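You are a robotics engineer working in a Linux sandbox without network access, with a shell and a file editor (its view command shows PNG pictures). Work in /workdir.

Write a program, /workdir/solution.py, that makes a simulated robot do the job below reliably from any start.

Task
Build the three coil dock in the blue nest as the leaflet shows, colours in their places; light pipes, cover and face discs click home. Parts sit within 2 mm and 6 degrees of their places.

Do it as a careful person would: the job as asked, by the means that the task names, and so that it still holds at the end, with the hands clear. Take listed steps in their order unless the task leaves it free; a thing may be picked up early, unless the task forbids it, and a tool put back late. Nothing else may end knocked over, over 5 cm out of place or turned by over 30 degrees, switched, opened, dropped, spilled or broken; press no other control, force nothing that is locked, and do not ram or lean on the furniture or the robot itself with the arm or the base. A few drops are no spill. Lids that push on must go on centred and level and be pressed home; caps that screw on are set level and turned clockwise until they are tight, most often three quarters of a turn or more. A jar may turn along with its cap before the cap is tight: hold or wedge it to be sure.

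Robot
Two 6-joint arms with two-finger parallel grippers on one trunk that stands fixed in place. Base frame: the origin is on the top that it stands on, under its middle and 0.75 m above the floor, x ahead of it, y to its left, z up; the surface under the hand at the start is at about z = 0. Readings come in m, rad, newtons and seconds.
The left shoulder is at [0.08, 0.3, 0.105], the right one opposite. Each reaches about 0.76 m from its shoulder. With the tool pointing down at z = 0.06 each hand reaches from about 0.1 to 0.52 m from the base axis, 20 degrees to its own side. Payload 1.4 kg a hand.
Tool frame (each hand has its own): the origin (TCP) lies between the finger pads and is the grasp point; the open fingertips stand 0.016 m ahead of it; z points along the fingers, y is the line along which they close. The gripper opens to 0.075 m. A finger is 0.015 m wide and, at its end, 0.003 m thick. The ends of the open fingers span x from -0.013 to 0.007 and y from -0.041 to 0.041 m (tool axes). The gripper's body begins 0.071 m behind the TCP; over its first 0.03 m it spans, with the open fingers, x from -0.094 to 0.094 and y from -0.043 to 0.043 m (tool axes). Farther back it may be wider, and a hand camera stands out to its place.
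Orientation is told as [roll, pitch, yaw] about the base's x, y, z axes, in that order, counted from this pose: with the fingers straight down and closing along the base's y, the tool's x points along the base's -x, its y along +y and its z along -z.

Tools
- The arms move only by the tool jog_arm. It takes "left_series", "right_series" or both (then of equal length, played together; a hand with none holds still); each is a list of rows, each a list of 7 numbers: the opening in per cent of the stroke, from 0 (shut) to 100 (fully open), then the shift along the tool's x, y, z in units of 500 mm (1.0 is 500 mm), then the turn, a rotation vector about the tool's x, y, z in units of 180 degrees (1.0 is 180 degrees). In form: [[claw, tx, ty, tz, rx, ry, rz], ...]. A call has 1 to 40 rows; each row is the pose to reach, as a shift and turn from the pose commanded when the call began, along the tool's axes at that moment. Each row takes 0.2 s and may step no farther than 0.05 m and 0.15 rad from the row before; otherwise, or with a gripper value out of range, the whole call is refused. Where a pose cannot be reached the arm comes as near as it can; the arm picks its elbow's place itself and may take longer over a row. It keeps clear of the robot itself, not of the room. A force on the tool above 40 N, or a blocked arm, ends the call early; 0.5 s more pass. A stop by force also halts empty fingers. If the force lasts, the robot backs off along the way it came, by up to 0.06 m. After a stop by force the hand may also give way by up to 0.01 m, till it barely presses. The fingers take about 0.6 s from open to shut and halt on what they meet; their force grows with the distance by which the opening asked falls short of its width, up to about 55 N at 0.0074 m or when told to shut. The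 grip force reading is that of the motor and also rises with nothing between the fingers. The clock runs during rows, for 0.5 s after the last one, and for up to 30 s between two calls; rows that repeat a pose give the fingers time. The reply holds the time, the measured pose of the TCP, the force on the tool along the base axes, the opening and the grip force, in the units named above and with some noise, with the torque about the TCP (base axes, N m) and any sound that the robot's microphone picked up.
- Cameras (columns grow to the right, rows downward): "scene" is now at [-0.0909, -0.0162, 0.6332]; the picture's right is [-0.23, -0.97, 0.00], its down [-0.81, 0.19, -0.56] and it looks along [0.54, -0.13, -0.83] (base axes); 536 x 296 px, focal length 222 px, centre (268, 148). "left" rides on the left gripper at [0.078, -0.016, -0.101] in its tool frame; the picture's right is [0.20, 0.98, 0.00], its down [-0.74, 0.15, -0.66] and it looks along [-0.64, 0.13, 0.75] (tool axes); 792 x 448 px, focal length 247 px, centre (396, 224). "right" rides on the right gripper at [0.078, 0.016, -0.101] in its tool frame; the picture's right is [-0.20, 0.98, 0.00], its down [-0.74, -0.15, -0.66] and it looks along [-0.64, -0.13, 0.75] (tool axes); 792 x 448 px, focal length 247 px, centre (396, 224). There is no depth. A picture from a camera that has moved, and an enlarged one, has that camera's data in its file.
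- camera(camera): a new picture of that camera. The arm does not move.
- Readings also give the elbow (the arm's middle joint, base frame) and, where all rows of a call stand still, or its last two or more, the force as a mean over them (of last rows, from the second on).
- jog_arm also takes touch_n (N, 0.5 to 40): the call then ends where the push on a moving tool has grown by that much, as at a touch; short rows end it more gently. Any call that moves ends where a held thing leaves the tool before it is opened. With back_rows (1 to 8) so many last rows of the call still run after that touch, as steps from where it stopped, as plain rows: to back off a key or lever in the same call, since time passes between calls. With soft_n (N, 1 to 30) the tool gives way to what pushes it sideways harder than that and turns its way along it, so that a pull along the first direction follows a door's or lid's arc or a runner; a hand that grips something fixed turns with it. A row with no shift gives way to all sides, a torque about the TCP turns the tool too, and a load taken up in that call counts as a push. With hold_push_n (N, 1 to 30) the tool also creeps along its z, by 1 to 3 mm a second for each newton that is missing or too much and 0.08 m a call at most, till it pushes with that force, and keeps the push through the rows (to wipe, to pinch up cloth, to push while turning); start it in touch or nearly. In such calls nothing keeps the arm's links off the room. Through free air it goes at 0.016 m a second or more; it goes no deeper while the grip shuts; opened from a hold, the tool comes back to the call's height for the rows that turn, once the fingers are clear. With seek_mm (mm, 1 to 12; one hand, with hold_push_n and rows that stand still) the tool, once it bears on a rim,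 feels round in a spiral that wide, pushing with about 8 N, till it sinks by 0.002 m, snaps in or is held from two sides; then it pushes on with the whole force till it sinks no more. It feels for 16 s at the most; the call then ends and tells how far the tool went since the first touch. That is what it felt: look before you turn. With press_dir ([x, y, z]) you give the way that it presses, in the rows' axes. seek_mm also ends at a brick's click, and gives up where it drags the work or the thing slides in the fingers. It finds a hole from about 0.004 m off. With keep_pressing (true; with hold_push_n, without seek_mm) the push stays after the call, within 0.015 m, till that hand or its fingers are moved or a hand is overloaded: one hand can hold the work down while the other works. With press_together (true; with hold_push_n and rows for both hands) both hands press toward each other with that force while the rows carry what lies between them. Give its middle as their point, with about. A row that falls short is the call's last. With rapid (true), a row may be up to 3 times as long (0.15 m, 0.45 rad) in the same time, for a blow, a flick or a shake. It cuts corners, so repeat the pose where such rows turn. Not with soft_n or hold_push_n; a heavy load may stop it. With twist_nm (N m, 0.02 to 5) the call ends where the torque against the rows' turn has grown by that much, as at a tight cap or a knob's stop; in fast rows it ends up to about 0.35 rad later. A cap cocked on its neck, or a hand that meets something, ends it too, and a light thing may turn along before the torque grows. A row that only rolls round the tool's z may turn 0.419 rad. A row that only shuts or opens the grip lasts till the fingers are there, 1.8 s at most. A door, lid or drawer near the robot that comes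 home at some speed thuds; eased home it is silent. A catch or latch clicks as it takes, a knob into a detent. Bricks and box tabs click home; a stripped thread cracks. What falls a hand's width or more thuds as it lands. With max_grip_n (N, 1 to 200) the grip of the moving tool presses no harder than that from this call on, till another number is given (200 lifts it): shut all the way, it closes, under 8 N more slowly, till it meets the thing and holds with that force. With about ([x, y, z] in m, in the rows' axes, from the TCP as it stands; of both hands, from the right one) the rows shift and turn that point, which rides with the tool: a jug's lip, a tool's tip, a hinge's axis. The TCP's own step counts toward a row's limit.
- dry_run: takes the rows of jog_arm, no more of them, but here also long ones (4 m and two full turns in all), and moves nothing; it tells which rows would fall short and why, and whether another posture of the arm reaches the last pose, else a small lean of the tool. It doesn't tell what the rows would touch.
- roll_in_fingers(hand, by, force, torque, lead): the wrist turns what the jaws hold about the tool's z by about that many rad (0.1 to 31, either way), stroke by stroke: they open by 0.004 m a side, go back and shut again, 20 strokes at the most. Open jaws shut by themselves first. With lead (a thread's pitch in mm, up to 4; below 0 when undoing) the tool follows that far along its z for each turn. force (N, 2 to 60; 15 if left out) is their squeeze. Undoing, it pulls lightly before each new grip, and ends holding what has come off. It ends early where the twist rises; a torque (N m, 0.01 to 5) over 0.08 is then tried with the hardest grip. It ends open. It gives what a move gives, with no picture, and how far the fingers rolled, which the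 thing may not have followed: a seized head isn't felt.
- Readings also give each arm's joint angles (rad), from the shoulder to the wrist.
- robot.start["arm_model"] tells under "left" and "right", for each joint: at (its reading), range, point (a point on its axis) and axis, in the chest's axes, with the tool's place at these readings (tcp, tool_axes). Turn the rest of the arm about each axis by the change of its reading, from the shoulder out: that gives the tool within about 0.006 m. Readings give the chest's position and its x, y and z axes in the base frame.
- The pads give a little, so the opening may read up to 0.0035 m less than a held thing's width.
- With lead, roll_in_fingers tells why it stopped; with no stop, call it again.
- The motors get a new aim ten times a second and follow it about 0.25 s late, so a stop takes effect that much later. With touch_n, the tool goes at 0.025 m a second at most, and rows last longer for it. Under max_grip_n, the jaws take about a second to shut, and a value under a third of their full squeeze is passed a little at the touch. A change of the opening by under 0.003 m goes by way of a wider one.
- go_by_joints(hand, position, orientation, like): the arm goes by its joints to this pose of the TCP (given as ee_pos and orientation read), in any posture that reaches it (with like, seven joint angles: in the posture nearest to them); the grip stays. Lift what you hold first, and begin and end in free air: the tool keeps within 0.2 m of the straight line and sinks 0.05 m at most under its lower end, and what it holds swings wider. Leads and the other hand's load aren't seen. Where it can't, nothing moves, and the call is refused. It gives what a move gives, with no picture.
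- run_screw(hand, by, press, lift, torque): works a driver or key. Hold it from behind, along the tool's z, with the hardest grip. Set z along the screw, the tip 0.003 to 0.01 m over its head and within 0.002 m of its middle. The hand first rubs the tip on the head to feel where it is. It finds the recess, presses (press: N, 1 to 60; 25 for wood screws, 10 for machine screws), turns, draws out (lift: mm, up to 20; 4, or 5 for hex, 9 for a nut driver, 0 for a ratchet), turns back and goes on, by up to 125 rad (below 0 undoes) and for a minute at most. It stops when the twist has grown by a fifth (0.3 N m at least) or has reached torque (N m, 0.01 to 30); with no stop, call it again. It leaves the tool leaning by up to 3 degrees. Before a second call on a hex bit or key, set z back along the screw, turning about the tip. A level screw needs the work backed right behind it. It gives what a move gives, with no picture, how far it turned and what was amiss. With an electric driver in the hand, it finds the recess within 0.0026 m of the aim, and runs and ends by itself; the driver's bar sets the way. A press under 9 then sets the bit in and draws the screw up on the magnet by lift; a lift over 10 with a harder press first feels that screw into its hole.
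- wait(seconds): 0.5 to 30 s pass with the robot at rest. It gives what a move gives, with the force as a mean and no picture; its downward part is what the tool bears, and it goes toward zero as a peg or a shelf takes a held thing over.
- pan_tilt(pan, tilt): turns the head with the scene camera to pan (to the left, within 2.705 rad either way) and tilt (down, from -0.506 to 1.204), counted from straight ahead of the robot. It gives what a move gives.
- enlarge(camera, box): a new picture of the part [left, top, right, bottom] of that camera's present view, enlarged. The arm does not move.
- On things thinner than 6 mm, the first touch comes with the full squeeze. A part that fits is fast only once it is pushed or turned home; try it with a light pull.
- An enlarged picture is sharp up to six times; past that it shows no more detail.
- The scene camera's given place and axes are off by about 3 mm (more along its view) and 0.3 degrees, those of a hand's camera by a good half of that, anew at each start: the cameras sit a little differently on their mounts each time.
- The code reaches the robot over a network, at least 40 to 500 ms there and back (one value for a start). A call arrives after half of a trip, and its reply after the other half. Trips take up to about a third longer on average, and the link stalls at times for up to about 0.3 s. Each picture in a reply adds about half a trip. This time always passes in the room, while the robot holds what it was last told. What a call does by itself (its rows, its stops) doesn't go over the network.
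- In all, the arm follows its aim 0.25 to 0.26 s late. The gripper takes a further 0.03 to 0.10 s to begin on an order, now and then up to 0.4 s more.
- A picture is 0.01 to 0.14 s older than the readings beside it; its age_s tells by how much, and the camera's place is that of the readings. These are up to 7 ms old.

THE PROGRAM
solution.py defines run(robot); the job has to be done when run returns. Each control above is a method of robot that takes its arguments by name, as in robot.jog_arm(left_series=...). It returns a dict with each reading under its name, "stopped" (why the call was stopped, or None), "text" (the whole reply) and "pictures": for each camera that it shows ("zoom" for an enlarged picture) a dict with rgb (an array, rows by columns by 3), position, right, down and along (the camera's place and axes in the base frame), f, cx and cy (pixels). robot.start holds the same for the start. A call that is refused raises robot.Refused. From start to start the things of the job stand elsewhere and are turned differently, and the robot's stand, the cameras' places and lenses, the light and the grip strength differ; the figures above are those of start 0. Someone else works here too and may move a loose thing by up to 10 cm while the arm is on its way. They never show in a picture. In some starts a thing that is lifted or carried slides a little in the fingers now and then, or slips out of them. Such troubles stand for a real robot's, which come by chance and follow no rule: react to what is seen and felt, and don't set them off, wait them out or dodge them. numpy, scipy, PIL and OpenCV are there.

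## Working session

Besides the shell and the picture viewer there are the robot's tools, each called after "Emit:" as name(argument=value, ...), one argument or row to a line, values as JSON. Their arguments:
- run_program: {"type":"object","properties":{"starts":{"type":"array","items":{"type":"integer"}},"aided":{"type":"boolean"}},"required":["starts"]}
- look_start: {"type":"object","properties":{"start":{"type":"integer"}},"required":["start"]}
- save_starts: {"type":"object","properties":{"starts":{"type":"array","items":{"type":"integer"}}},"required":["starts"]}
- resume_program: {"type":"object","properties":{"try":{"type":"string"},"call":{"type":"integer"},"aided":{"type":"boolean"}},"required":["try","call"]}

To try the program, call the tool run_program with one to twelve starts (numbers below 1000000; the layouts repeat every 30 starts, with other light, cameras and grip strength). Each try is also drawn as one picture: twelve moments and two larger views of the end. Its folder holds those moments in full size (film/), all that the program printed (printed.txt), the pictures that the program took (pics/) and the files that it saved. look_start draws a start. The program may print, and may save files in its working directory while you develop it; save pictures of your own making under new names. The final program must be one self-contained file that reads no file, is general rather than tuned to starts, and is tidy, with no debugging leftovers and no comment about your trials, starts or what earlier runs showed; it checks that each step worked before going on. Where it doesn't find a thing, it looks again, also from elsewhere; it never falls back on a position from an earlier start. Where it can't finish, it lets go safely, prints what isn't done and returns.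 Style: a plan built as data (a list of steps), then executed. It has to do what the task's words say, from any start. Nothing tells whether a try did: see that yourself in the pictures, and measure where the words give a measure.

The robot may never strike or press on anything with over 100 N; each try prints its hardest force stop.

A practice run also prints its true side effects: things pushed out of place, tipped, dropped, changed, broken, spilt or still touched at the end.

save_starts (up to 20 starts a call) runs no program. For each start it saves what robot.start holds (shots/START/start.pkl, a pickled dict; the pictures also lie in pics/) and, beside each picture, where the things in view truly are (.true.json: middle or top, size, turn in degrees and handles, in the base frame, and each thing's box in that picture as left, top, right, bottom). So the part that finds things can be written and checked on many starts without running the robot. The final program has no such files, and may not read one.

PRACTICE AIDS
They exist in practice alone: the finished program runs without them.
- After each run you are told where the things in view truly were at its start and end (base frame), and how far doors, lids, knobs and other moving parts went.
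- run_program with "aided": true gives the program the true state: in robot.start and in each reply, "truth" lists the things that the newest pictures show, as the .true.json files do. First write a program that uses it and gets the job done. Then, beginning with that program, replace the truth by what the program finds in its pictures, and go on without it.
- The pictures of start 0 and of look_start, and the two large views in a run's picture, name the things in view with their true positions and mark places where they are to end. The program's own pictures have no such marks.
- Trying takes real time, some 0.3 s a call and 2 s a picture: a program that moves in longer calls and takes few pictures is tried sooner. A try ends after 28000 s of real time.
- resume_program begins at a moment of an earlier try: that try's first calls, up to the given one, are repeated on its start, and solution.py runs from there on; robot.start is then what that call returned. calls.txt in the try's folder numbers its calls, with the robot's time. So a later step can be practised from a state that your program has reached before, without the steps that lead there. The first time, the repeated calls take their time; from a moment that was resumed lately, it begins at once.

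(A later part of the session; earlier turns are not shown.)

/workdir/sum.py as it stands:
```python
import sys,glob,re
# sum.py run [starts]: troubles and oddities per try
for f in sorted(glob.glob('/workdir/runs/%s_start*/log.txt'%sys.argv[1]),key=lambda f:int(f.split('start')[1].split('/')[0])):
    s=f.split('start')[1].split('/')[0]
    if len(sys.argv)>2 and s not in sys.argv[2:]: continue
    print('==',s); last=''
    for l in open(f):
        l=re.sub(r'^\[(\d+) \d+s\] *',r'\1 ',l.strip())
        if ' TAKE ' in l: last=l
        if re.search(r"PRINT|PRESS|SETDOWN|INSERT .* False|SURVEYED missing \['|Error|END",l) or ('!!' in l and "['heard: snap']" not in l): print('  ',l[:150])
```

Emit:
run_program(
  starts=[91,94,95,96,97,98,99,100,101,102],
)

```text
start 91: the program ran to its end; ended at 1329 s after 686 calls; force stops 3, the hardest at 43 N; side effects: none; picture: runs/020_start91/film.png
truly, at the start (base frame, m): dock floor middle [0.162, 0.488, 0.019], turned 148.0 degrees; green circuit board middle [0.335, 0.455, 0.018], turned -90.0 degrees; small fan middle [0.389, -0.289, 0.007], turned 170.0 degrees; finned heat sink middle [0.602, -0.262, 0.005], turned -120.0 degrees; ferrite disc middle [0.237, -0.105, 0.016], turned -90.0 degrees; blue rimmed coil middle [0.313, -0.18, 0.017], turned -90.0 degrees; finned heat sink middle [0.135, 0.025, 0.005], turned 3.0 degrees; ferrite disc middle [0.237, -0.18, 0.016], turned -90.0 degrees; yellow rimmed coil middle [0.313, -0.255, 0.017], turned -90.0 degrees; finned heat sink middle [0.169, 0.143, 0.005], turned 150.0 degrees; ferrite disc middle [0.237, -0.255, 0.016], turned -90.0 degrees; red rimmed coil middle [0.313, -0.105, 0.017], turned -90.0 degrees; light pipe middle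 [0.47, 0.151, 0.012], turned -180.0 degrees; white dock cover middle [0.56, 0.552, 0.017], turned 178.0 degrees; black face disc middle [0.545, -0.141, 0.005], turned -83.0 degrees; grey face disc middle [0.463, 0.274, 0.005], turned 112.0 degrees
truly, at the end (base frame, m): dock floor middle [0.3, 0.13, 0.026], turned -90.0 degrees; green circuit board middle [0.3, 0.129, 0.026], turned -90.0 degrees; small fan middle [0.3, 0.243, 0.03], turned -90.0 degrees; ferrite disc middle [0.301, 0.202, 0.035], turned 146.0 degrees; blue rimmed coil middle [0.301, 0.202, 0.038], turned 105.0 degrees; finned heat sink middle [0.3, 0.127, 0.028], turned 13.0 degrees; ferrite disc middle [0.3, 0.127, 0.035], turned -11.0 degrees; yellow rimmed coil middle [0.3, 0.127, 0.038], turned 75.0 degrees; finned heat sink middle [0.3, 0.201, 0.028], turned -172.0 degrees; ferrite disc middle [0.3, 0.053, 0.035], turned 59.0 degrees; red rimmed coil middle [0.3, 0.054, 0.038], turned 27.0 degrees; light pipe middle [0.3, 0.09, 0.036], turned 43.0 degrees; light pipe middle [0.3, 0.164, 0.036], turned -8.0 degrees; white dock cover middle [0.195, 0.123, 0.017], turned 91.0 degrees; grey face disc middle [0.379, 0.245, 0.005], turned 36.0 degrees; pink face disc middle [0.395, -0.408, 0.011], turned 87.0 degrees
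Trouble: the left arm was stopped: stopped in row 3 (left hand): the held thing left the tool; the commanded pose is now the measured one.
Trouble: the cover is not where it was seen.
Trouble: the dock is not seen clearly.
Trouble: the left arm was stopped: stopped in row 5 (left hand): the force on the tool passed its limit at 43 N (the readings are from after the stop); the commanded pose is now the measured one.
Trouble: the cover is not where it was seen.
Trouble: the left arm was stopped: stopped in row 5 (left hand): the force on the tool passed its limit at 43 N (the readings are from after the stop); the commanded pose is now the measured one.
Trouble: the left arm was stopped: stopped in row 7 (left hand): the force on the tool passed its limit at 43 N (the readings are from after the stop); the commanded pose is now the measured one.
Stopped: gave up after 6 attempts.
Not fitted: cover, black face disc, grey face disc, pink face disc.

start 94: the program ran to its end; ended at 1334 s after 593 calls; force stops 0; side effects: none; picture: runs/020_start94/film.png
truly, at the start (base frame, m): dock floor middle [0.155, 0.459, 0.025], turned 177.0 degrees; green circuit board middle [0.335, 0.555, 0.018], turned -90.0 degrees; small fan middle [0.432, -0.134, 0.007], turned -80.0 degrees; finned heat sink middle [0.427, 0.043, 0.005], turned 161.0 degrees; ferrite disc middle [0.237, -0.005, 0.016], turned -90.0 degrees; blue rimmed coil middle [0.313, -0.08, 0.017], turned -90.0 degrees; finned heat sink middle [0.461, -0.027, 0.005], turned -107.0 degrees; ferrite disc middle [0.237, -0.08, 0.016], turned -91.0 degrees; yellow rimmed coil middle [0.313, -0.155, 0.017], turned -90.0 degrees; finned heat sink middle [0.421, -0.234, 0.005], turned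 81.0 degrees; ferrite disc middle [0.237, -0.155, 0.016], turned -90.0 degrees; red rimmed coil middle [0.313, -0.005, 0.017], turned -90.0 degrees; light pipe middle [0.437, 0.243, 0.012], turned 27.0 degrees; light pipe middle [0.288, 0.393, 0.012], turned -35.0 degrees; light pipe middle [0.478, 0.182, 0.012], turned 97.0 degrees; white dock cover middle [0.433, 0.551, 0.017], turned -94.0 degrees
truly, at the end (base frame, m): dock floor middle [0.3, 0.23, 0.026], turned -90.0 degrees; green circuit board middle [0.3, 0.231, 0.026], turned -90.0 degrees; small fan middle [0.3, 0.345, 0.03], turned 0.0 degrees; blue rimmed coil middle [0.3, 0.302, 0.038], turned 14.0 degrees; ferrite disc middle [0.299, 0.229, 0.035], turned 13.0 degrees; yellow rimmed coil middle [0.299, 0.229, 0.038], turned 121.0 degrees; finned heat sink middle [0.299, 0.154, 0.029], turned 163.0 degrees; ferrite disc middle [0.3, 0.155, 0.035], turned 165.0 degrees; red rimmed coil middle [0.299, 0.154, 0.038], turned -75.0 degrees; light pipe middle [0.3, 0.266, 0.036], turned 102.0 degrees; light pipe middle [0.3, 0.192, 0.036], turned -170.0 degrees; white dock cover middle [0.3, 0.23, 0.031], turned -90.0 degrees; black face disc middle [0.3, 0.302, 0.048], turned -7.0 degrees; grey face disc middle [0.3, 0.228, 0.048], turned -57.0 degrees; pink face disc middle [0.624, -0.059, 0.005], turned 37.0 degrees
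Trouble: the fan does not go in.
Trouble: no pink face disc is found that an arm can bring.
Trouble: no pink face disc is found that an arm can bring.
Trouble: no pink face disc is found that an arm can bring.
Trouble: no pink face disc is found that an arm can bring.
Trouble: no pink face disc is found that an arm can bring.
Trouble: no pink face disc is found that an arm can bring.
Stopped: gave up after 6 attempts.
Not fitted: pink face disc.

start 95: the program ran to its end; ended at 1069 s after 568 calls; force stops 0; side effects: none; picture: runs/020_start95/film.png
truly, at the start (base frame, m): dock floor middle [0.268, 0.015, 0.029], turned -77.0 degrees; green circuit board middle [0.335, 0.305, 0.018], turned -90.0 degrees; small fan middle [0.583, -0.339, 0.007], turned -19.0 degrees; finned heat sink middle [0.449, -0.143, 0.005], turned 4.0 degrees; ferrite disc middle [0.237, -0.255, 0.016], turned -90.0 degrees; blue rimmed coil middle [0.313, -0.33, 0.017], turned -90.0 degrees; finned heat sink middle [0.159, -0.474, 0.005], turned 110.0 degrees; ferrite disc middle [0.237, -0.33, 0.016], turned -90.0 degrees; yellow rimmed coil middle [0.313, -0.405, 0.017], turned -90.0 degrees; finned heat sink middle [0.377, -0.517, 0.005], turned -119.0 degrees; red rimmed coil middle [0.313, -0.255, 0.017], turned -90.0 degrees; light pipe middle [0.397, 0.049, 0.012], turned -31.0 degrees; light pipe middle [0.424, 0.107, 0.012], turned -158.0 degrees; white dock cover middle [0.468, 0.319, 0.017], turned -95.0 degrees; black face disc middle [0.131, -0.231, 0.005], turned -93.0 degrees; grey face disc middle [0.466, -0.309, 0.005], turned 11.0 degrees
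truly, at the end (base frame, m): dock floor middle [0.3, -0.02, 0.026], turned -90.0 degrees; green circuit board middle [0.3, -0.02, 0.026], turned -90.0 degrees; ferrite disc middle [0.299, 0.052, 0.035], turned 39.0 degrees; blue rimmed coil middle [0.299, 0.052, 0.038], turned 45.0 degrees; ferrite disc middle [0.299, -0.022, 0.035], turned 15.0 degrees; yellow rimmed coil middle [0.299, -0.022, 0.038], turned -16.0 degrees; ferrite disc middle [0.3, -0.096, 0.035], turned 15.0 degrees; red rimmed coil middle [0.299, -0.096, 0.038], turned -60.0 degrees; light pipe middle [0.299, -0.133, 0.036], turned 41.0 degrees; light pipe middle [0.299, -0.059, 0.036], turned -60.0 degrees; light pipe middle [0.3, 0.015, 0.036], turned 158.0 degrees; white dock cover middle [0.3, -0.02, 0.031], turned -90.0 degrees; black face disc middle [0.3, 0.052, 0.048], turned 66.0 degrees; grey face disc middle [0.3, -0.022, 0.048], turned 176.0 degrees; pink face disc middle [0.299, -0.096, 0.048], turned -105.0 degrees
The dock is built.

start 96: the program ran to its end; ended at 1223 s after 633 calls; force stops 0; side effects: none; picture: runs/020_start96/film.png
truly, at the start (base frame, m): dock floor middle [0.236, 0.26, 0.024], turned 134.0 degrees; green circuit board middle [0.335, 0.555, 0.018], turned -90.0 degrees; small fan middle [0.476, 0.011, 0.007], turned 162.0 degrees; finned heat sink middle [0.178, 0.206, 0.005], turned -70.0 degrees; ferrite disc middle [0.237, -0.005, 0.016], turned -90.0 degrees; blue rimmed coil middle [0.313, -0.08, 0.017], turned -90.0 degrees; finned heat sink middle [0.079, 0.155, 0.005], turned 169.0 degrees; ferrite disc middle [0.237, -0.08, 0.016], turned -90.0 degrees; yellow rimmed coil middle [0.313, -0.155, 0.017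], turned -90.0 degrees; finned heat sink middle [0.124, 0.026, 0.005], turned -1.0 degrees; ferrite disc middle [0.237, -0.156, 0.016], turned -85.0 degrees; red rimmed coil middle [0.313, -0.005, 0.017], turned -90.0 degrees; light pipe middle [0.415, 0.03, 0.012], turned -80.0 degrees; light pipe middle [0.391, -0.07, 0.012], turned -147.0 degrees; light pipe middle [0.555, 0.008, 0.012], turned 8.0 degrees; white dock cover middle [0.459, 0.573, 0.017], turned -88.0 degrees
truly, at the end (base frame, m): dock floor middle [0.3, 0.23, 0.026], turned -90.0 degrees; green circuit board middle [0.3, 0.231, 0.026], turned -90.0 degrees; small fan middle [0.299, 0.344, 0.03], turned -180.0 degrees; blue rimmed coil middle [0.3, 0.302, 0.038], turned 13.0 degrees; ferrite disc middle [0.299, 0.229, 0.035], turned 12.0 degrees; yellow rimmed coil middle [0.299, 0.228, 0.038], turned -99.0 degrees; ferrite disc middle [0.299, 0.155, 0.035], turned 156.0 degrees; red rimmed coil middle [0.299, 0.155, 0.038], turned -74.0 degrees; light pipe middle [0.299, 0.266, 0.036], turned 57.0 degrees; light pipe middle [0.3, 0.192, 0.036], turned 109.0 degrees; light pipe middle [0.3, 0.118, 0.036], turned 39.0 degrees; white dock cover middle [0.3, 0.23, 0.031], turned -90.0 degrees; black face disc middle [0.299, 0.302, 0.048], turned -117.0 degrees; grey face disc middle [0.3, 0.228, 0.048], turned 9.0 degrees; pink face disc middle [0.3, 0.154, 0.048], turned 120.0 degrees
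Trouble: the light pipe does not sit right.
Trouble: the right arm was stopped: stopped in row 17 (right hand): the held thing left the tool; the commanded pose is now the measured one.
The dock is built.

start 97: the program ran to its end; ended at 1143 s after 591 calls; force stops 0; side effects: none; picture: runs/020_start97/film.png
truly, at the start (base frame, m): dock floor middle [0.22, 0.379, 0.027], turned 97.0 degrees; green circuit board middle [0.333, 0.554, 0.018], turned -89.0 degrees; small fan middle [0.157, -0.22, 0.007], turned 27.0 degrees; finned heat sink middle [0.539, -0.028, 0.005], turned -88.0 degrees; ferrite disc middle [0.237, -0.005, 0.016], turned -90.0 degrees; blue rimmed coil middle [0.313, -0.08, 0.017], turned -90.0 degrees; finned heat sink middle [0.451, 0.328, 0.005], turned 111.0 degrees; ferrite disc middle [0.237, -0.08, 0.016], turned -90.0 degrees; yellow rimmed coil middle [0.313, -0.155, 0.017], turned -90.0 degrees; finned heat sink middle [0.414, -0.088, 0.005], turned 134.0 degrees; ferrite disc middle [0.237, -0.155, 0.016], turned -90.0 degrees; red rimmed coil middle [0.313, -0.005, 0.017], turned -90.0 degrees; light pipe middle [0.441, 0.205, 0.012], turned 24.0 degrees; light pipe middle [0.443, 0.088, 0.012], turned -176.0 degrees; white dock cover middle [0.447, 0.554, 0.017], turned 97.0 degrees; black face disc middle [0.287, -0.293, 0.005], turned -13.0 degrees
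truly, at the end (base frame, m): dock floor middle [0.3, 0.23, 0.026], turned -90.0 degrees; green circuit board middle [0.3, 0.23, 0.026], turned -90.0 degrees; small fan middle [0.301, 0.345, 0.03], turned 90.0 degrees; finned heat sink middle [0.301, 0.154, 0.029], turned -63.0 degrees; blue rimmed coil middle [0.301, 0.302, 0.038], turned 134.0 degrees; ferrite disc middle [0.3, 0.229, 0.035], turned 11.0 degrees; yellow rimmed coil middle [0.3, 0.228, 0.038], turned -159.0 degrees; ferrite disc middle [0.3, 0.154, 0.035], turned 164.0 degrees; red rimmed coil middle [0.3, 0.154, 0.038], turned -67.0 degrees; light pipe middle [0.3, 0.265, 0.036], turned 110.0 degrees; light pipe middle [0.3, 0.191, 0.036], turned 100.0 degrees; light pipe middle [0.3, 0.117, 0.036], turned -72.0 degrees; white dock cover middle [0.3, 0.23, 0.031], turned -90.0 degrees; black face disc middle [0.3, 0.302, 0.048], turned 106.0 degrees; grey face disc middle [0.3, 0.228, 0.048], turned 178.0 degrees; pink face disc middle [0.3, 0.154, 0.048], turned -62.0 degrees
Trouble: the floor is not where it was seen.
The dock is built.

start 98: the program ran to its end; ended at 1033 s after 529 calls; force stops 0; side effects: none; picture: runs/020_start98/film.png
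truly, at the start (base frame, m): dock floor middle [0.234, 0.206, 0.03], turned 82.0 degrees; green circuit board middle [0.335, 0.255, 0.018], turned -90.0 degrees; finned heat sink middle [0.39, -0.101, 0.005], turned -71.0 degrees; ferrite disc middle [0.237, -0.305, 0.016], turned -90.0 degrees; blue rimmed coil middle [0.313, -0.38, 0.017], turned -90.0 degrees; finned heat sink middle [0.136, -0.52, 0.005], turned 74.0 degrees; ferrite disc middle [0.237, -0.38, 0.016], turned -90.0 degrees; yellow rimmed coil middle [0.313, -0.455, 0.017], turned -90.0 degrees; finned heat sink middle [0.471, -0.19, 0.005], turned -6.0 degrees; red rimmed coil middle [0.313, -0.305, 0.017], turned -90.0 degrees; light pipe middle [0.504, 0.256, 0.012], turned 62.0 degrees; light pipe middle [0.426, -0.233, 0.012], turned -56.0 degrees; white dock cover middle [0.437, 0.237, 0.017], turned 94.0 degrees; black face disc middle [0.446, -0.308, 0.005], turned -38.0 degrees; grey face disc middle [0.427, -0.022, 0.005], turned 102.0 degrees; pink face disc middle [0.155, -0.257, 0.005], turned -131.0 degrees
truly, at the end (base frame, m): dock floor middle [0.3, -0.07, 0.026], turned -90.0 degrees; green circuit board middle [0.299, -0.07, 0.026], turned -90.0 degrees; ferrite disc middle [0.299, -0.146, 0.035], turned 16.0 degrees; blue rimmed coil middle [0.3, 0.002, 0.038], turned 46.0 degrees; ferrite disc middle [0.299, -0.072, 0.035], turned 16.0 degrees; yellow rimmed coil middle [0.299, -0.072, 0.038], turned -15.0 degrees; ferrite disc middle [0.299, 0.002, 0.035], turned 61.0 degrees; red rimmed coil middle [0.299, -0.146, 0.038], turned -60.0 degrees; light pipe middle [0.299, -0.109, 0.036], turned 1.0 degrees; light pipe middle [0.299, -0.183, 0.036], turned 157.0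 degrees; light pipe middle [0.299, -0.035, 0.036], turned -26.0 degrees; white dock cover middle [0.3, -0.07, 0.031], turned -90.0 degrees; black face disc middle [0.3, 0.002, 0.048], turned 52.0 degrees; grey face disc middle [0.3, -0.072, 0.048], turned -107.0 degrees; pink face disc middle [0.3, -0.146, 0.048], turned -26.0 degrees
The dock is built.

start 99: the program ran to its end; ended at 415 s after 205 calls; force stops 0; side effects: none; picture: runs/020_start99/film.png
truly, at the start (base frame, m): dock floor middle [0.169, 0.558, 0.024], turned 55.0 degrees; green circuit board middle [0.314, 0.556, 0.018], turned -89.0 degrees; small fan middle [0.171, -0.065, 0.007], turned 3.0 degrees; finned heat sink middle [0.364, -0.239, 0.005], turned 9.0 degrees; ferrite disc middle [0.237, -0.005, 0.016], turned -90.0 degrees; blue rimmed coil middle [0.313, -0.08, 0.017], turned -90.0 degrees; finned heat sink middle [0.203, 0.207, 0.005], turned -94.0 degrees; ferrite disc middle [0.237, -0.08, 0.016], turned -90.0 degrees; yellow rimmed coil middle [0.313, -0.155, 0.017], turned -90.0 degrees; finned heat sink middle [0.092, -0.059, 0.005], turned 44.0 degrees; ferrite disc middle [0.237, -0.155, 0.016], turned -90.0 degrees; red rimmed coil middle [0.313, -0.005, 0.017], turned -90.0 degrees; light pipe middle [0.395, 0.021, 0.012], turned -6.0 degrees; white dock cover middle [0.441, 0.513, 0.017], turned -90.0 degrees; black face disc middle [0.461, 0.004, 0.005], turned -152.0 degrees; grey face disc middle [0.592, 0.018, 0.005], turned 48.0 degrees
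truly, at the end (base frame, m): dock floor middle [0.3, 0.23, 0.026], turned -90.0 degrees; green circuit board middle [0.3, 0.23, 0.026], turned -90.0 degrees; small fan middle [0.3, 0.344, 0.03], turned 90.0 degrees; finned heat sink middle [0.364, -0.239, 0.005], turned 9.0 degrees; ferrite disc middle [0.237, -0.005, 0.016], turned -90.0 degrees; blue rimmed coil middle [0.313, -0.08, 0.017], turned -90.0 degrees; finned heat sink middle [0.203, 0.207, 0.005], turned -94.0 degrees; ferrite disc middle [0.237, -0.08, 0.016], turned -90.0 degrees; yellow rimmed coil middle [0.313, -0.155, 0.017], turned -90.0 degrees; finned heat sink middle [0.092, -0.059, 0.005], turned 44.0 degrees; ferrite disc middle [0.237, -0.155, 0.016], turned -90.0 degrees; red rimmed coil middle [0.313, -0.005, 0.017], turned -90.0 degrees; light pipe middle [0.3, 0.191, 0.036], turned -96.0 degrees; light pipe middle [0.3, 0.265, 0.036], turned 140.0 degrees; light pipe middle [0.133, 0.336, 0.012], turned 10.0 degrees; white dock cover middle [0.441, 0.513, 0.017], turned -90.0 degrees
Trouble: the left arm fell short on its way.
Trouble: the left arm fell short on its way.
Trouble: go_by_joints was refused: it found no way there; nothing moved.
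Trouble: go_by_joints was refused: it found no way there; nothing moved.
Trouble: go_by_joints was refused: it found no way there; nothing moved.
Trouble: go_by_joints was refused: it found no way there; nothing moved.
Stopped: gave up after 6 attempts.
Trouble: go_by_joints was refused: it found no way there; nothing moved.
Not fitted: light pipe, heat sink, heat sink, heat sink, ferrite, ferrite, ferrite, blue coil, yellow coil, red coil, cover, black face disc, grey face disc, pink face disc.

start 100: the program ran to its end; ended at 304 s after 130 calls; force stops 0; side effects: none; picture: runs/020_start100/film.png
truly, at the start (base frame, m): dock floor middle [0.181, 0.112, 0.022], turned 52.0 degrees; green circuit board middle [0.335, 0.355, 0.018], turned -90.0 degrees; ferrite disc middle [0.237, -0.205, 0.016], turned -90.0 degrees; blue rimmed coil middle [0.313, -0.28, 0.017], turned -90.0 degrees; finned heat sink middle [0.441, -0.422, 0.005], turned -17.0 degrees; ferrite disc middle [0.237, -0.28, 0.016], turned -90.0 degrees; yellow rimmed coil middle [0.313, -0.355, 0.017], turned -90.0 degrees; finned heat sink middle [0.427, -0.028, 0.005], turned -166.0 degrees; ferrite disc middle [0.237, -0.355, 0.016], turned -90.0 degrees; red rimmed coil middle [0.313, -0.205, 0.017], turned -90.0 degrees; light pipe middle [0.472, 0.202, 0.012], turned 93.0 degrees; light pipe middle [0.386, -0.154, 0.012], turned -107.0 degrees; light pipe middle [0.449, 0.166, 0.012], turned -178.0 degrees; white dock cover middle [0.43, 0.381, 0.017], turned -85.0 degrees; black face disc middle [0.351, -0.5, 0.005], turned 2.0 degrees; grey face disc middle [0.135, -0.169, 0.005], turned 137.0 degrees
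truly, at the end (base frame, m): dock floor middle [0.3, 0.03, 0.026], turned -90.0 degrees; green circuit board middle [0.3, 0.031, 0.026], turned -90.0 degrees; small fan middle [0.038, -0.468, 0.007], turned 82.0 degrees; finned heat sink middle [0.546, -0.427, 0.005], turned -27.0 degrees; ferrite disc middle [0.237, -0.205, 0.016], turned -90.0 degrees; blue rimmed coil middle [0.313, -0.28, 0.017], turned -90.0 degrees; finned heat sink middle [0.441, -0.422, 0.005], turned -17.0 degrees; ferrite disc middle [0.237, -0.28, 0.016], turned -90.0 degrees; yellow rimmed coil middle [0.313, -0.355, 0.017], turned -90.0 degrees; finned heat sink middle [0.427, -0.028, 0.005], turned -166.0 degrees; ferrite disc middle [0.237, -0.355, 0.016], turned -90.0 degrees; red rimmed coil middle [0.313, -0.205, 0.017], turned -90.0 degrees; light pipe middle [0.472, 0.202, 0.012], turned 93.0 degrees; light pipe middle [0.386, -0.154, 0.012], turned -107.0 degrees; white dock cover middle [0.43, 0.381, 0.017], turned -85.0 degrees; black face disc middle [0.351, -0.5, 0.005], turned 2.0 degrees
Trouble: the right arm fell short on its way.
Trouble: the right arm fell short on its way.
Trouble: the right arm fell short on its way.
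Trouble: the right arm fell short on its way.
Trouble: the right arm fell short on its way.
Trouble: the right arm fell short on its way.
Stopped: gave up after 6 attempts.
Not fitted: fan, light pipe, light pipe, light pipe, heat sink, heat sink, heat sink, ferrite, ferrite, ferrite, blue coil, yellow coil, red coil, cover, black face disc, grey face disc, pink face disc.

start 101: the program ran to its end; ended at 1379 s after 674 calls; force stops 0; side effects: none; picture: runs/020_start101/film.png
truly, at the start (base frame, m): dock floor middle [0.188, 0.158, 0.024], turned 109.0 degrees; green circuit board middle [0.325, 0.256, 0.018], turned -86.0 degrees; small fan middle [0.199, -0.61, 0.007], turned -57.0 degrees; finned heat sink middle [0.573, -0.341, 0.005], turned -70.0 degrees; ferrite disc middle [0.237, -0.305, 0.016], turned -90.0 degrees; blue rimmed coil middle [0.313, -0.38, 0.017], turned -90.0 degrees; finned heat sink middle [0.38, -0.523, 0.005], turned -172.0 degrees; ferrite disc middle [0.237, -0.38, 0.016], turned -90.0 degrees; yellow rimmed coil middle [0.313, -0.455, 0.017], turned -90.0 degrees; finned heat sink middle [0.317, -0.517, 0.005], turned 140.0 degrees; ferrite disc middle [0.237, -0.455, 0.016], turned -90.0 degrees; red rimmed coil middle [0.313, -0.305, 0.017], turned -90.0 degrees; light pipe middle [0.399, -0.244, 0.012], turned -44.0 degrees; light pipe middle [0.377, -0.145, 0.012], turned 62.0 degrees; light pipe middle [0.458, -0.084, 0.012], turned -180.0 degrees; white dock cover middle [0.565, 0.313, 0.017], turned -115.0 degrees
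truly, at the end (base frame, m): dock floor middle [0.3, -0.07, 0.026], turned -90.0 degrees; green circuit board middle [0.3, -0.069, 0.026], turned -90.0 degrees; ferrite disc middle [0.3, -0.146, 0.035], turned 15.0 degrees; blue rimmed coil middle [0.299, 0.003, 0.038], turned 46.0 degrees; ferrite disc middle [0.3, -0.072, 0.035], turned 15.0 degrees; yellow rimmed coil middle [0.299, -0.072, 0.038], turned -15.0 degrees; red rimmed coil middle [0.299, -0.146, 0.038], turned -60.0 degrees; light pipe middle [0.3, -0.034, 0.036], turned -14.0 degrees; light pipe middle [0.3, -0.108, 0.036], turned 77.0 degrees; light pipe middle [0.3, -0.182, 0.036], turned 75.0 degrees; white dock cover middle [0.3, -0.07, 0.031], turned -90.0 degrees; black face disc middle [0.3, 0.002, 0.048], turned -99.0 degrees; grey face disc middle [0.3, -0.072, 0.048], turned -132.0 degrees; pink face disc middle [0.3, -0.146, 0.048], turned -128.0 degrees
Trouble: the cover is not where it was seen.
Trouble: the fingers did not close on the black face disc.
Trouble: the fingers did not close on the black face disc.
The dock is built.

start 102: the program ran to its end; ended at 1358 s after 629 calls; force stops 0; side effects: none; picture: runs/020_start102/film.png
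truly, at the start (base frame, m): dock floor middle [0.226, 0.643, 0.03], turned 78.0 degrees; green circuit board middle [0.335, 0.555, 0.018], turned -90.0 degrees; small fan middle [0.074, -0.149, 0.007], turned -103.0 degrees; finned heat sink middle [0.497, -0.033, 0.005], turned -95.0 degrees; ferrite disc middle [0.237, -0.005, 0.016], turned -90.0 degrees; blue rimmed coil middle [0.313, -0.08, 0.017], turned -90.0 degrees; finned heat sink middle [0.289, -0.264, 0.005], turned 2.0 degrees; ferrite disc middle [0.237, -0.08, 0.016], turned -90.0 degrees; yellow rimmed coil middle [0.313, -0.155, 0.017], turned -90.0 degrees; finned heat sink middle [0.095, 0.059, 0.005], turned 94.0 degrees; ferrite disc middle [0.237, -0.155, 0.016], turned -90.0 degrees; red rimmed coil middle [0.313, -0.005, 0.017], turned -90.0 degrees; light pipe middle [0.405, 0.287, 0.012], turned -153.0 degrees; white dock cover middle [0.496, 0.642, 0.017], turned -95.0 degrees; black face disc middle [0.451, 0.114, 0.005], turned 32.0 degrees; grey face disc middle [0.587, -0.066, 0.005], turned 70.0 degrees
truly, at the end (base frame, m): dock floor middle [0.3, 0.23, 0.026], turned -90.0 degrees; green circuit board middle [0.3, 0.23, 0.026], turned -90.0 degrees; ferrite disc middle [0.301, 0.302, 0.035], turned 40.0 degrees; blue rimmed coil middle [0.3, 0.302, 0.038], turned 134.0 degrees; ferrite disc middle [0.3, 0.228, 0.035], turned 15.0 degrees; yellow rimmed coil middle [0.3, 0.228, 0.038], turned -106.0 degrees; ferrite disc middle [0.3, 0.154, 0.035], turned 126.0 degrees; red rimmed coil middle [0.3, 0.154, 0.038], turned -75.0 degrees; light pipe middle [0.299, 0.117, 0.036], turned 110.0 degrees; light pipe middle [0.3, 0.191, 0.036], turned 176.0 degrees; light pipe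 middle [0.3, 0.265, 0.036], turned -71.0 degrees; white dock cover middle [0.3, 0.23, 0.031], turned -90.0 degrees; black face disc middle [0.3, 0.302, 0.048], turned -118.0 degrees; grey face disc middle [0.3, 0.228, 0.048], turned 130.0 degrees; pink face disc middle [0.3, 0.154, 0.048], turned -130.0 degrees
Trouble: the heat sink does not go in.
The dock is built.
```

```bash
cd /workdir; python sum.py 020 | cut -c1-130
```

```text
== 91
   85 !! jog_arm stopped in row 3 (left hand): the held thing left the tool; the commanded pose is now the measured one ['stopped 
   85 PRINT Trouble: the left arm was stopped: stopped in row 3 (left hand): the held thing left the tool; the commanded pose is n
   105 SETDOWN
   421 INSERT blue coil False clicks 3/3 r(0.1 0.0 -0.0) t(-0.7 1.4 4.2)
   509 PRINT Trouble: the cover is not where it was seen.
   555 !! jog_arm None ['heard: pop']
   559 PRINT Trouble: the dock is not seen clearly.
   561 SETDOWN
   583 !! jog_arm None ['heard: pop']
   587 !! jog_arm stopped in row 5 (left hand): the force on the tool passed its limit at 43 N (the readings are from after the st
   587 PRINT Trouble: the left arm was stopped: stopped in row 5 (left hand): the force on the tool passed its limit at 43 N (the 
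   588 !! jog_arm None ['stops so far: 1, the hardest at 43 N']
   589 !! jog_arm None ['stops so far: 1, the hardest at 43 N']
   589 SETDOWN
   590 !! go_by_joints None ['stops so far: 1, the hardest at 43 N']
   591 !! jog_arm None ['stops so far: 1, the hardest at 43 N']
   593 !! jog_arm None ['stops so far: 1, the hardest at 43 N']
   594 !! jog_arm None ['stops so far: 1, the hardest at 43 N']
   595 !! jog_arm None ['stops so far: 1, the hardest at 43 N']
   596 !! jog_arm None ['stops so far: 1, the hardest at 43 N']
   597 !! jog_arm None ['stops so far: 1, the hardest at 43 N']
   598 !! jog_arm None ['stops so far: 1, the hardest at 43 N']
   599 !! jog_arm None ['stops so far: 1, the hardest at 43 N']
   601 PRINT Trouble: the cover is not where it was seen.
   602 !! jog_arm None ['stops so far: 1, the hardest at 43 N']
   603 !! jog_arm None ['stops so far: 1, the hardest at 43 N']
   604 !! jog_arm None ['stops so far: 1, the hardest at 43 N']
   605 !! jog_arm None ['stops so far: 1, the hardest at 43 N']
   612 !! jog_arm None ['stops so far: 1, the hardest at 43 N']
   615 !! jog_arm None ['stops so far: 1, the hardest at 43 N']
   617 !! jog_arm None ['stops so far: 1, the hardest at 43 N']
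   619 !! jog_arm None ['stops so far: 1, the hardest at 43 N']
   620 !! jog_arm None ['stops so far: 1, the hardest at 43 N']
   621 !! jog_arm None ['stops so far: 1, the hardest at 43 N']
   623 !! jog_arm None ['stops so far: 1, the hardest at 43 N']
   624 !! jog_arm None ['stops so far: 1, the hardest at 43 N']
   626 !! jog_arm None ['stops so far: 1, the hardest at 43 N']
   628 !! jog_arm None ['stops so far: 1, the hardest at 43 N']
   630 !! jog_arm None ['stops so far: 1, the hardest at 43 N']
   632 !! jog_arm None ['stops so far: 1, the hardest at 43 N']
   634 !! jog_arm None ['stops so far: 1, the hardest at 43 N']
   636 !! jog_arm stopped in row 5 (left hand): the force on the tool passed its limit at 43 N (the readings are from after the st
   636 PRINT Trouble: the left arm was stopped: stopped in row 5 (left hand): the force on the tool passed its limit at 43 N (the 
   637 !! jog_arm None ['stops so far: 2, the hardest at 43 N']
   638 !! jog_arm None ['stops so far: 2, the hardest at 43 N']
   638 SETDOWN
   639 !! go_by_joints None ['stops so far: 2, the hardest at 43 N']
   640 !! jog_arm None ['stops so far: 2, the hardest at 43 N']
   641 !! jog_arm None ['stops so far: 2, the hardest at 43 N']
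   643 !! jog_arm None ['stops so far: 2, the hardest at 43 N']
   644 !! jog_arm None ['stops so far: 2, the hardest at 43 N']
   645 !! jog_arm None ['stops so far: 2, the hardest at 43 N']
   646 !! jog_arm None ['stops so far: 2, the hardest at 43 N']
   649 !! jog_arm None ['stops so far: 2, the hardest at 43 N']
   651 !! jog_arm None ['stops so far: 2, the hardest at 43 N']
   653 !! jog_arm None ['stops so far: 2, the hardest at 43 N']
   654 !! jog_arm None ['stops so far: 2, the hardest at 43 N']
   655 !! jog_arm None ['stops so far: 2, the hardest at 43 N']
   656 !! jog_arm None ['stops so far: 2, the hardest at 43 N']
   657 !! jog_arm None ['stops so far: 2, the hardest at 43 N']
   659 !! jog_arm None ['stops so far: 2, the hardest at 43 N']
   660 !! jog_arm None ['stops so far: 2, the hardest at 43 N']
   662 !! jog_arm None ['stops so far: 2, the hardest at 43 N']
   664 !! jog_arm None ['stops so far: 2, the hardest at 43 N']
   666 !! jog_arm None ['stops so far: 2, the hardest at 43 N']
   668 !! jog_arm None ['stops so far: 2, the hardest at 43 N']
   670 !! jog_arm None ['stops so far: 2, the hardest at 43 N']
   672 !! jog_arm None ['stops so far: 2, the hardest at 43 N']
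   674 !! jog_arm None ['stops so far: 2, the hardest at 43 N']
   675 !! jog_arm stopped in row 7 (left hand): the force on the tool passed its limit at 43 N (the readings are from after the st
   675 PRINT Trouble: the left arm was stopped: stopped in row 7 (left hand): the force on the tool passed its limit at 43 N (the 
   675 PRINT Stopped: gave up after 6 attempts.
   676 !! jog_arm None ['stops so far: 3, the hardest at 43 N']
   677 !! jog_arm None ['stops so far: 3, the hardest at 43 N']
   677 SETDOWN
   678 !! go_by_joints None ['stops so far: 3, the hardest at 43 N']
   679 !! jog_arm None ['stops so far: 3, the hardest at 43 N']
   680 !! jog_arm None ['stops so far: 3, the hardest at 43 N']
   682 !! jog_arm None ['stops so far: 3, the hardest at 43 N']
   683 !! jog_arm None ['stops so far: 3, the hardest at 43 N']
   684 !! jog_arm None ['stops so far: 3, the hardest at 43 N']
   685 !! jog_arm None ['stops so far: 3, the hardest at 43 N']
   686 !! jog_arm None ['stops so far: 3, the hardest at 43 N']
   686 PRINT Not fitted: cover, black face disc, grey face disc, pink face disc.
   686 END cpu 129
== 94
   102 INSERT fan False clicks 0/0 r(-0.6 -0.6 0.2) t(1.1 0.1 2.3)
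   111 INSERT fan False clicks 0/0 r(-0.2 -0.6 0.5) t(1.4 -0.9 2.6)
   116 INSERT fan False clicks 0/0 r(-0.3 -0.7 0.6) t(1.6 -0.8 2.4)
   121 INSERT fan False clicks 0/0 r(-0.5 -0.7 0.5) t(1.4 -0.7 2.6)
   121 PRINT Trouble: the fan does not go in.
   123 SETDOWN
   347 INSERT ferrite False clicks 3/3 r(-12.0 -5.4 -0.6) t(0.1 -0.5 4.7)
   528 SETDOWN
   589 PRINT Trouble: no pink face disc is found that an arm can bring.
   590 PRINT Trouble: no pink face disc is found that an arm can bring.
   591 PRINT Trouble: no pink face disc is found that an arm can bring.
   591 PRINT Trouble: no pink face disc is found that an arm can bring.
   591 PRINT Trouble: no pink face disc is found that an arm can bring.
   591 PRINT Trouble: no pink face disc is found that an arm can bring.
   591 PRINT Stopped: gave up after 6 attempts.
   593 PRINT Not fitted: pink face disc.
   593 END cpu 114
== 95
   113 INSERT fan False clicks 0/0 r(-6.3 -0.4 -0.7) t(0.3 1.1 2.4)
   568 PRINT The dock is built.
   568 END cpu 88
== 96
   115 INSERT fan False clicks 0/0 r(-10.8 0.3 -0.1) t(-0.1 -1.2 2.9)
   205 PRINT Trouble: the light pipe does not sit right.
   386 INSERT ferrite False clicks 3/3 r(8.0 -9.0 0.6) t(0.3 0.1 4.3)
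   395 !! jog_arm None ['heard: pop']
   401 PRESS light pipe 113 0
   532 SETDOWN
   533 !! jog_arm stopped in row 17 (right hand): the held thing left the tool; the commanded pose is now the measured one ['stopp
   533 PRINT Trouble: the right arm was stopped: stopped in row 17 (right hand): the held thing left the tool; the commanded pose 
   552 SETDOWN
   633 PRINT The dock is built.
   633 END cpu 107
== 97
   35 PRINT Trouble: the floor is not where it was seen.
   422 INSERT yellow coil False clicks 3/3 r(0.0 -0.0 0.0) t(1.3 1.9 5.8)
   494 SETDOWN
   591 PRINT The dock is built.
   591 END cpu 95
== 98
   529 PRINT The dock is built.
   529 END cpu 88
== 99
   187 !! jog_arm None ["left hand out of reach, approached as far as the arm can: row 13 (row 13: the arm would meet the robot's 
   187 PRINT Trouble: the left arm fell short on its way.
   188 !! jog_arm None ["left hand out of reach, approached as far as the arm can: row 1 (row 1: the arm would meet the robot's bo
   190 !! jog_arm None ["left hand out of reach, approached as far as the arm can: row 25 (row 25: the arm would meet the robot's 
   190 PRINT Trouble: the left arm fell short on its way.
   191 !! jog_arm None ["left hand out of reach, approached as far as the arm can: row 1 (row 1: the arm would meet the robot's bo
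   191 PRINT Trouble: go_by_joints was refused: it found no way there; nothing moved.
   192 !! jog_arm None ["left hand out of reach, approached as far as the arm can: row 1 (row 1: the arm would meet the robot's bo
   192 PRINT Trouble: go_by_joints was refused: it found no way there; nothing moved.
   193 !! jog_arm None ["left hand out of reach, approached as far as the arm can: row 1 (row 1: the arm would meet the robot's bo
   193 PRINT Trouble: go_by_joints was refused: it found no way there; nothing moved.
   194 !! jog_arm None ["left hand out of reach, approached as far as the arm can: row 1 (row 1: the arm would meet the robot's bo
   194 PRINT Trouble: go_by_joints was refused: it found no way there; nothing moved.
   194 PRINT Stopped: gave up after 6 attempts.
   195 !! jog_arm None ["left hand out of reach, approached as far as the arm can: row 1 (row 1: the arm would meet the robot's bo
   195 PRINT Trouble: go_by_joints was refused: it found no way there; nothing moved.
   196 !! jog_arm None ["left hand out of reach, approached as far as the arm can: row 1 (row 1: the arm would meet the robot's bo
   197 !! jog_arm None ["left hand out of reach, approached as far as the arm can: row 2 (row 2: the arm would meet the robot's bo
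   200 PRINT Not fitted: light pipe, heat sink, heat sink, heat sink, ferrite, ferrite, ferrite, blue coil, yellow coil, red coil,
   200 END cpu 47
== 100
   106 !! jog_arm None ["right hand out of reach, approached as far as the arm can: row 3 (row 3: the arm would meet the robot's b
   106 PRINT Trouble: the right arm fell short on its way.
   110 !! jog_arm None ["right hand out of reach, approached as far as the arm can: row 4 (row 4: the arm would meet the robot's b
   110 PRINT Trouble: the right arm fell short on its way.
   114 !! jog_arm None ["right hand out of reach, approached as far as the arm can: row 2 (row 2: the arm would meet the robot's b
   114 PRINT Trouble: the right arm fell short on its way.
   118 !! jog_arm None ["right hand out of reach, approached as far as the arm can: row 4 (row 4: the arm would meet the robot's b
   118 PRINT Trouble: the right arm fell short on its way.
   122 !! jog_arm None ["right hand out of reach, approached as far as the arm can: row 1 (row 1: the arm would meet the robot's b
   122 PRINT Trouble: the right arm fell short on its way.
   126 !! jog_arm None ["right hand out of reach, approached as far as the arm can: row 4 (row 4: the arm would meet the robot's b
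   126 PRINT Trouble: the right arm fell short on its way.
   126 PRINT Stopped: gave up after 6 attempts.
   130 PRINT Not fitted: fan, light pipe, light pipe, light pipe, heat sink, heat sink, heat sink, ferrite, ferrite, ferrite, blue
   130 END cpu 36
== 101
   57 INSERT floor False clicks 0/0 r(-0.2 -0.7 0.2) t(2.6 0.2 1.2)
   473 PRINT Trouble: the cover is not where it was seen.
   495 SETDOWN
   547 PRINT Trouble: the fingers did not close on the black face disc.
   558 PRINT Trouble: the fingers did not close on the black face disc.
   597 PRESS black face disc -72 0
   626 INSERT grey face disc False clicks 5/6 r(-6.6 2.2 0.1) t(-1.1 -2.2 1.3)
   640 PRESS grey face disc 2 0
   674 PRINT The dock is built.
   674 END cpu 110
== 102
   97 !! jog_arm None ["left hand out of reach, approached as far as the arm can: row 2 (row 2: the arm would meet the robot's bod
   265 INSERT heat sink False clicks 3/3 r(-0.1 0.5 0.0) t(-0.6 0.1 2.2)
   273 INSERT heat sink False clicks 3/3 r(-0.2 0.3 0.0) t(-0.4 -0.1 2.2)
   279 INSERT heat sink False clicks 3/3 r(-0.1 0.8 0.0) t(-0.5 -0.1 2.5)
   287 INSERT heat sink False clicks 3/3 r(-0.3 0.8 0.0) t(-0.3 -0.2 2.7)
   287 PRINT Trouble: the heat sink does not go in.
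   289 SETDOWN
   342 INSERT ferrite False clicks 3/3 r(-8.7 -4.5 -0.3) t(0.1 -0.1 4.5)
   497 SETDOWN
   620 PRESS pink face disc 76 0
   629 PRINT The dock is built.
   629 END cpu 118
```

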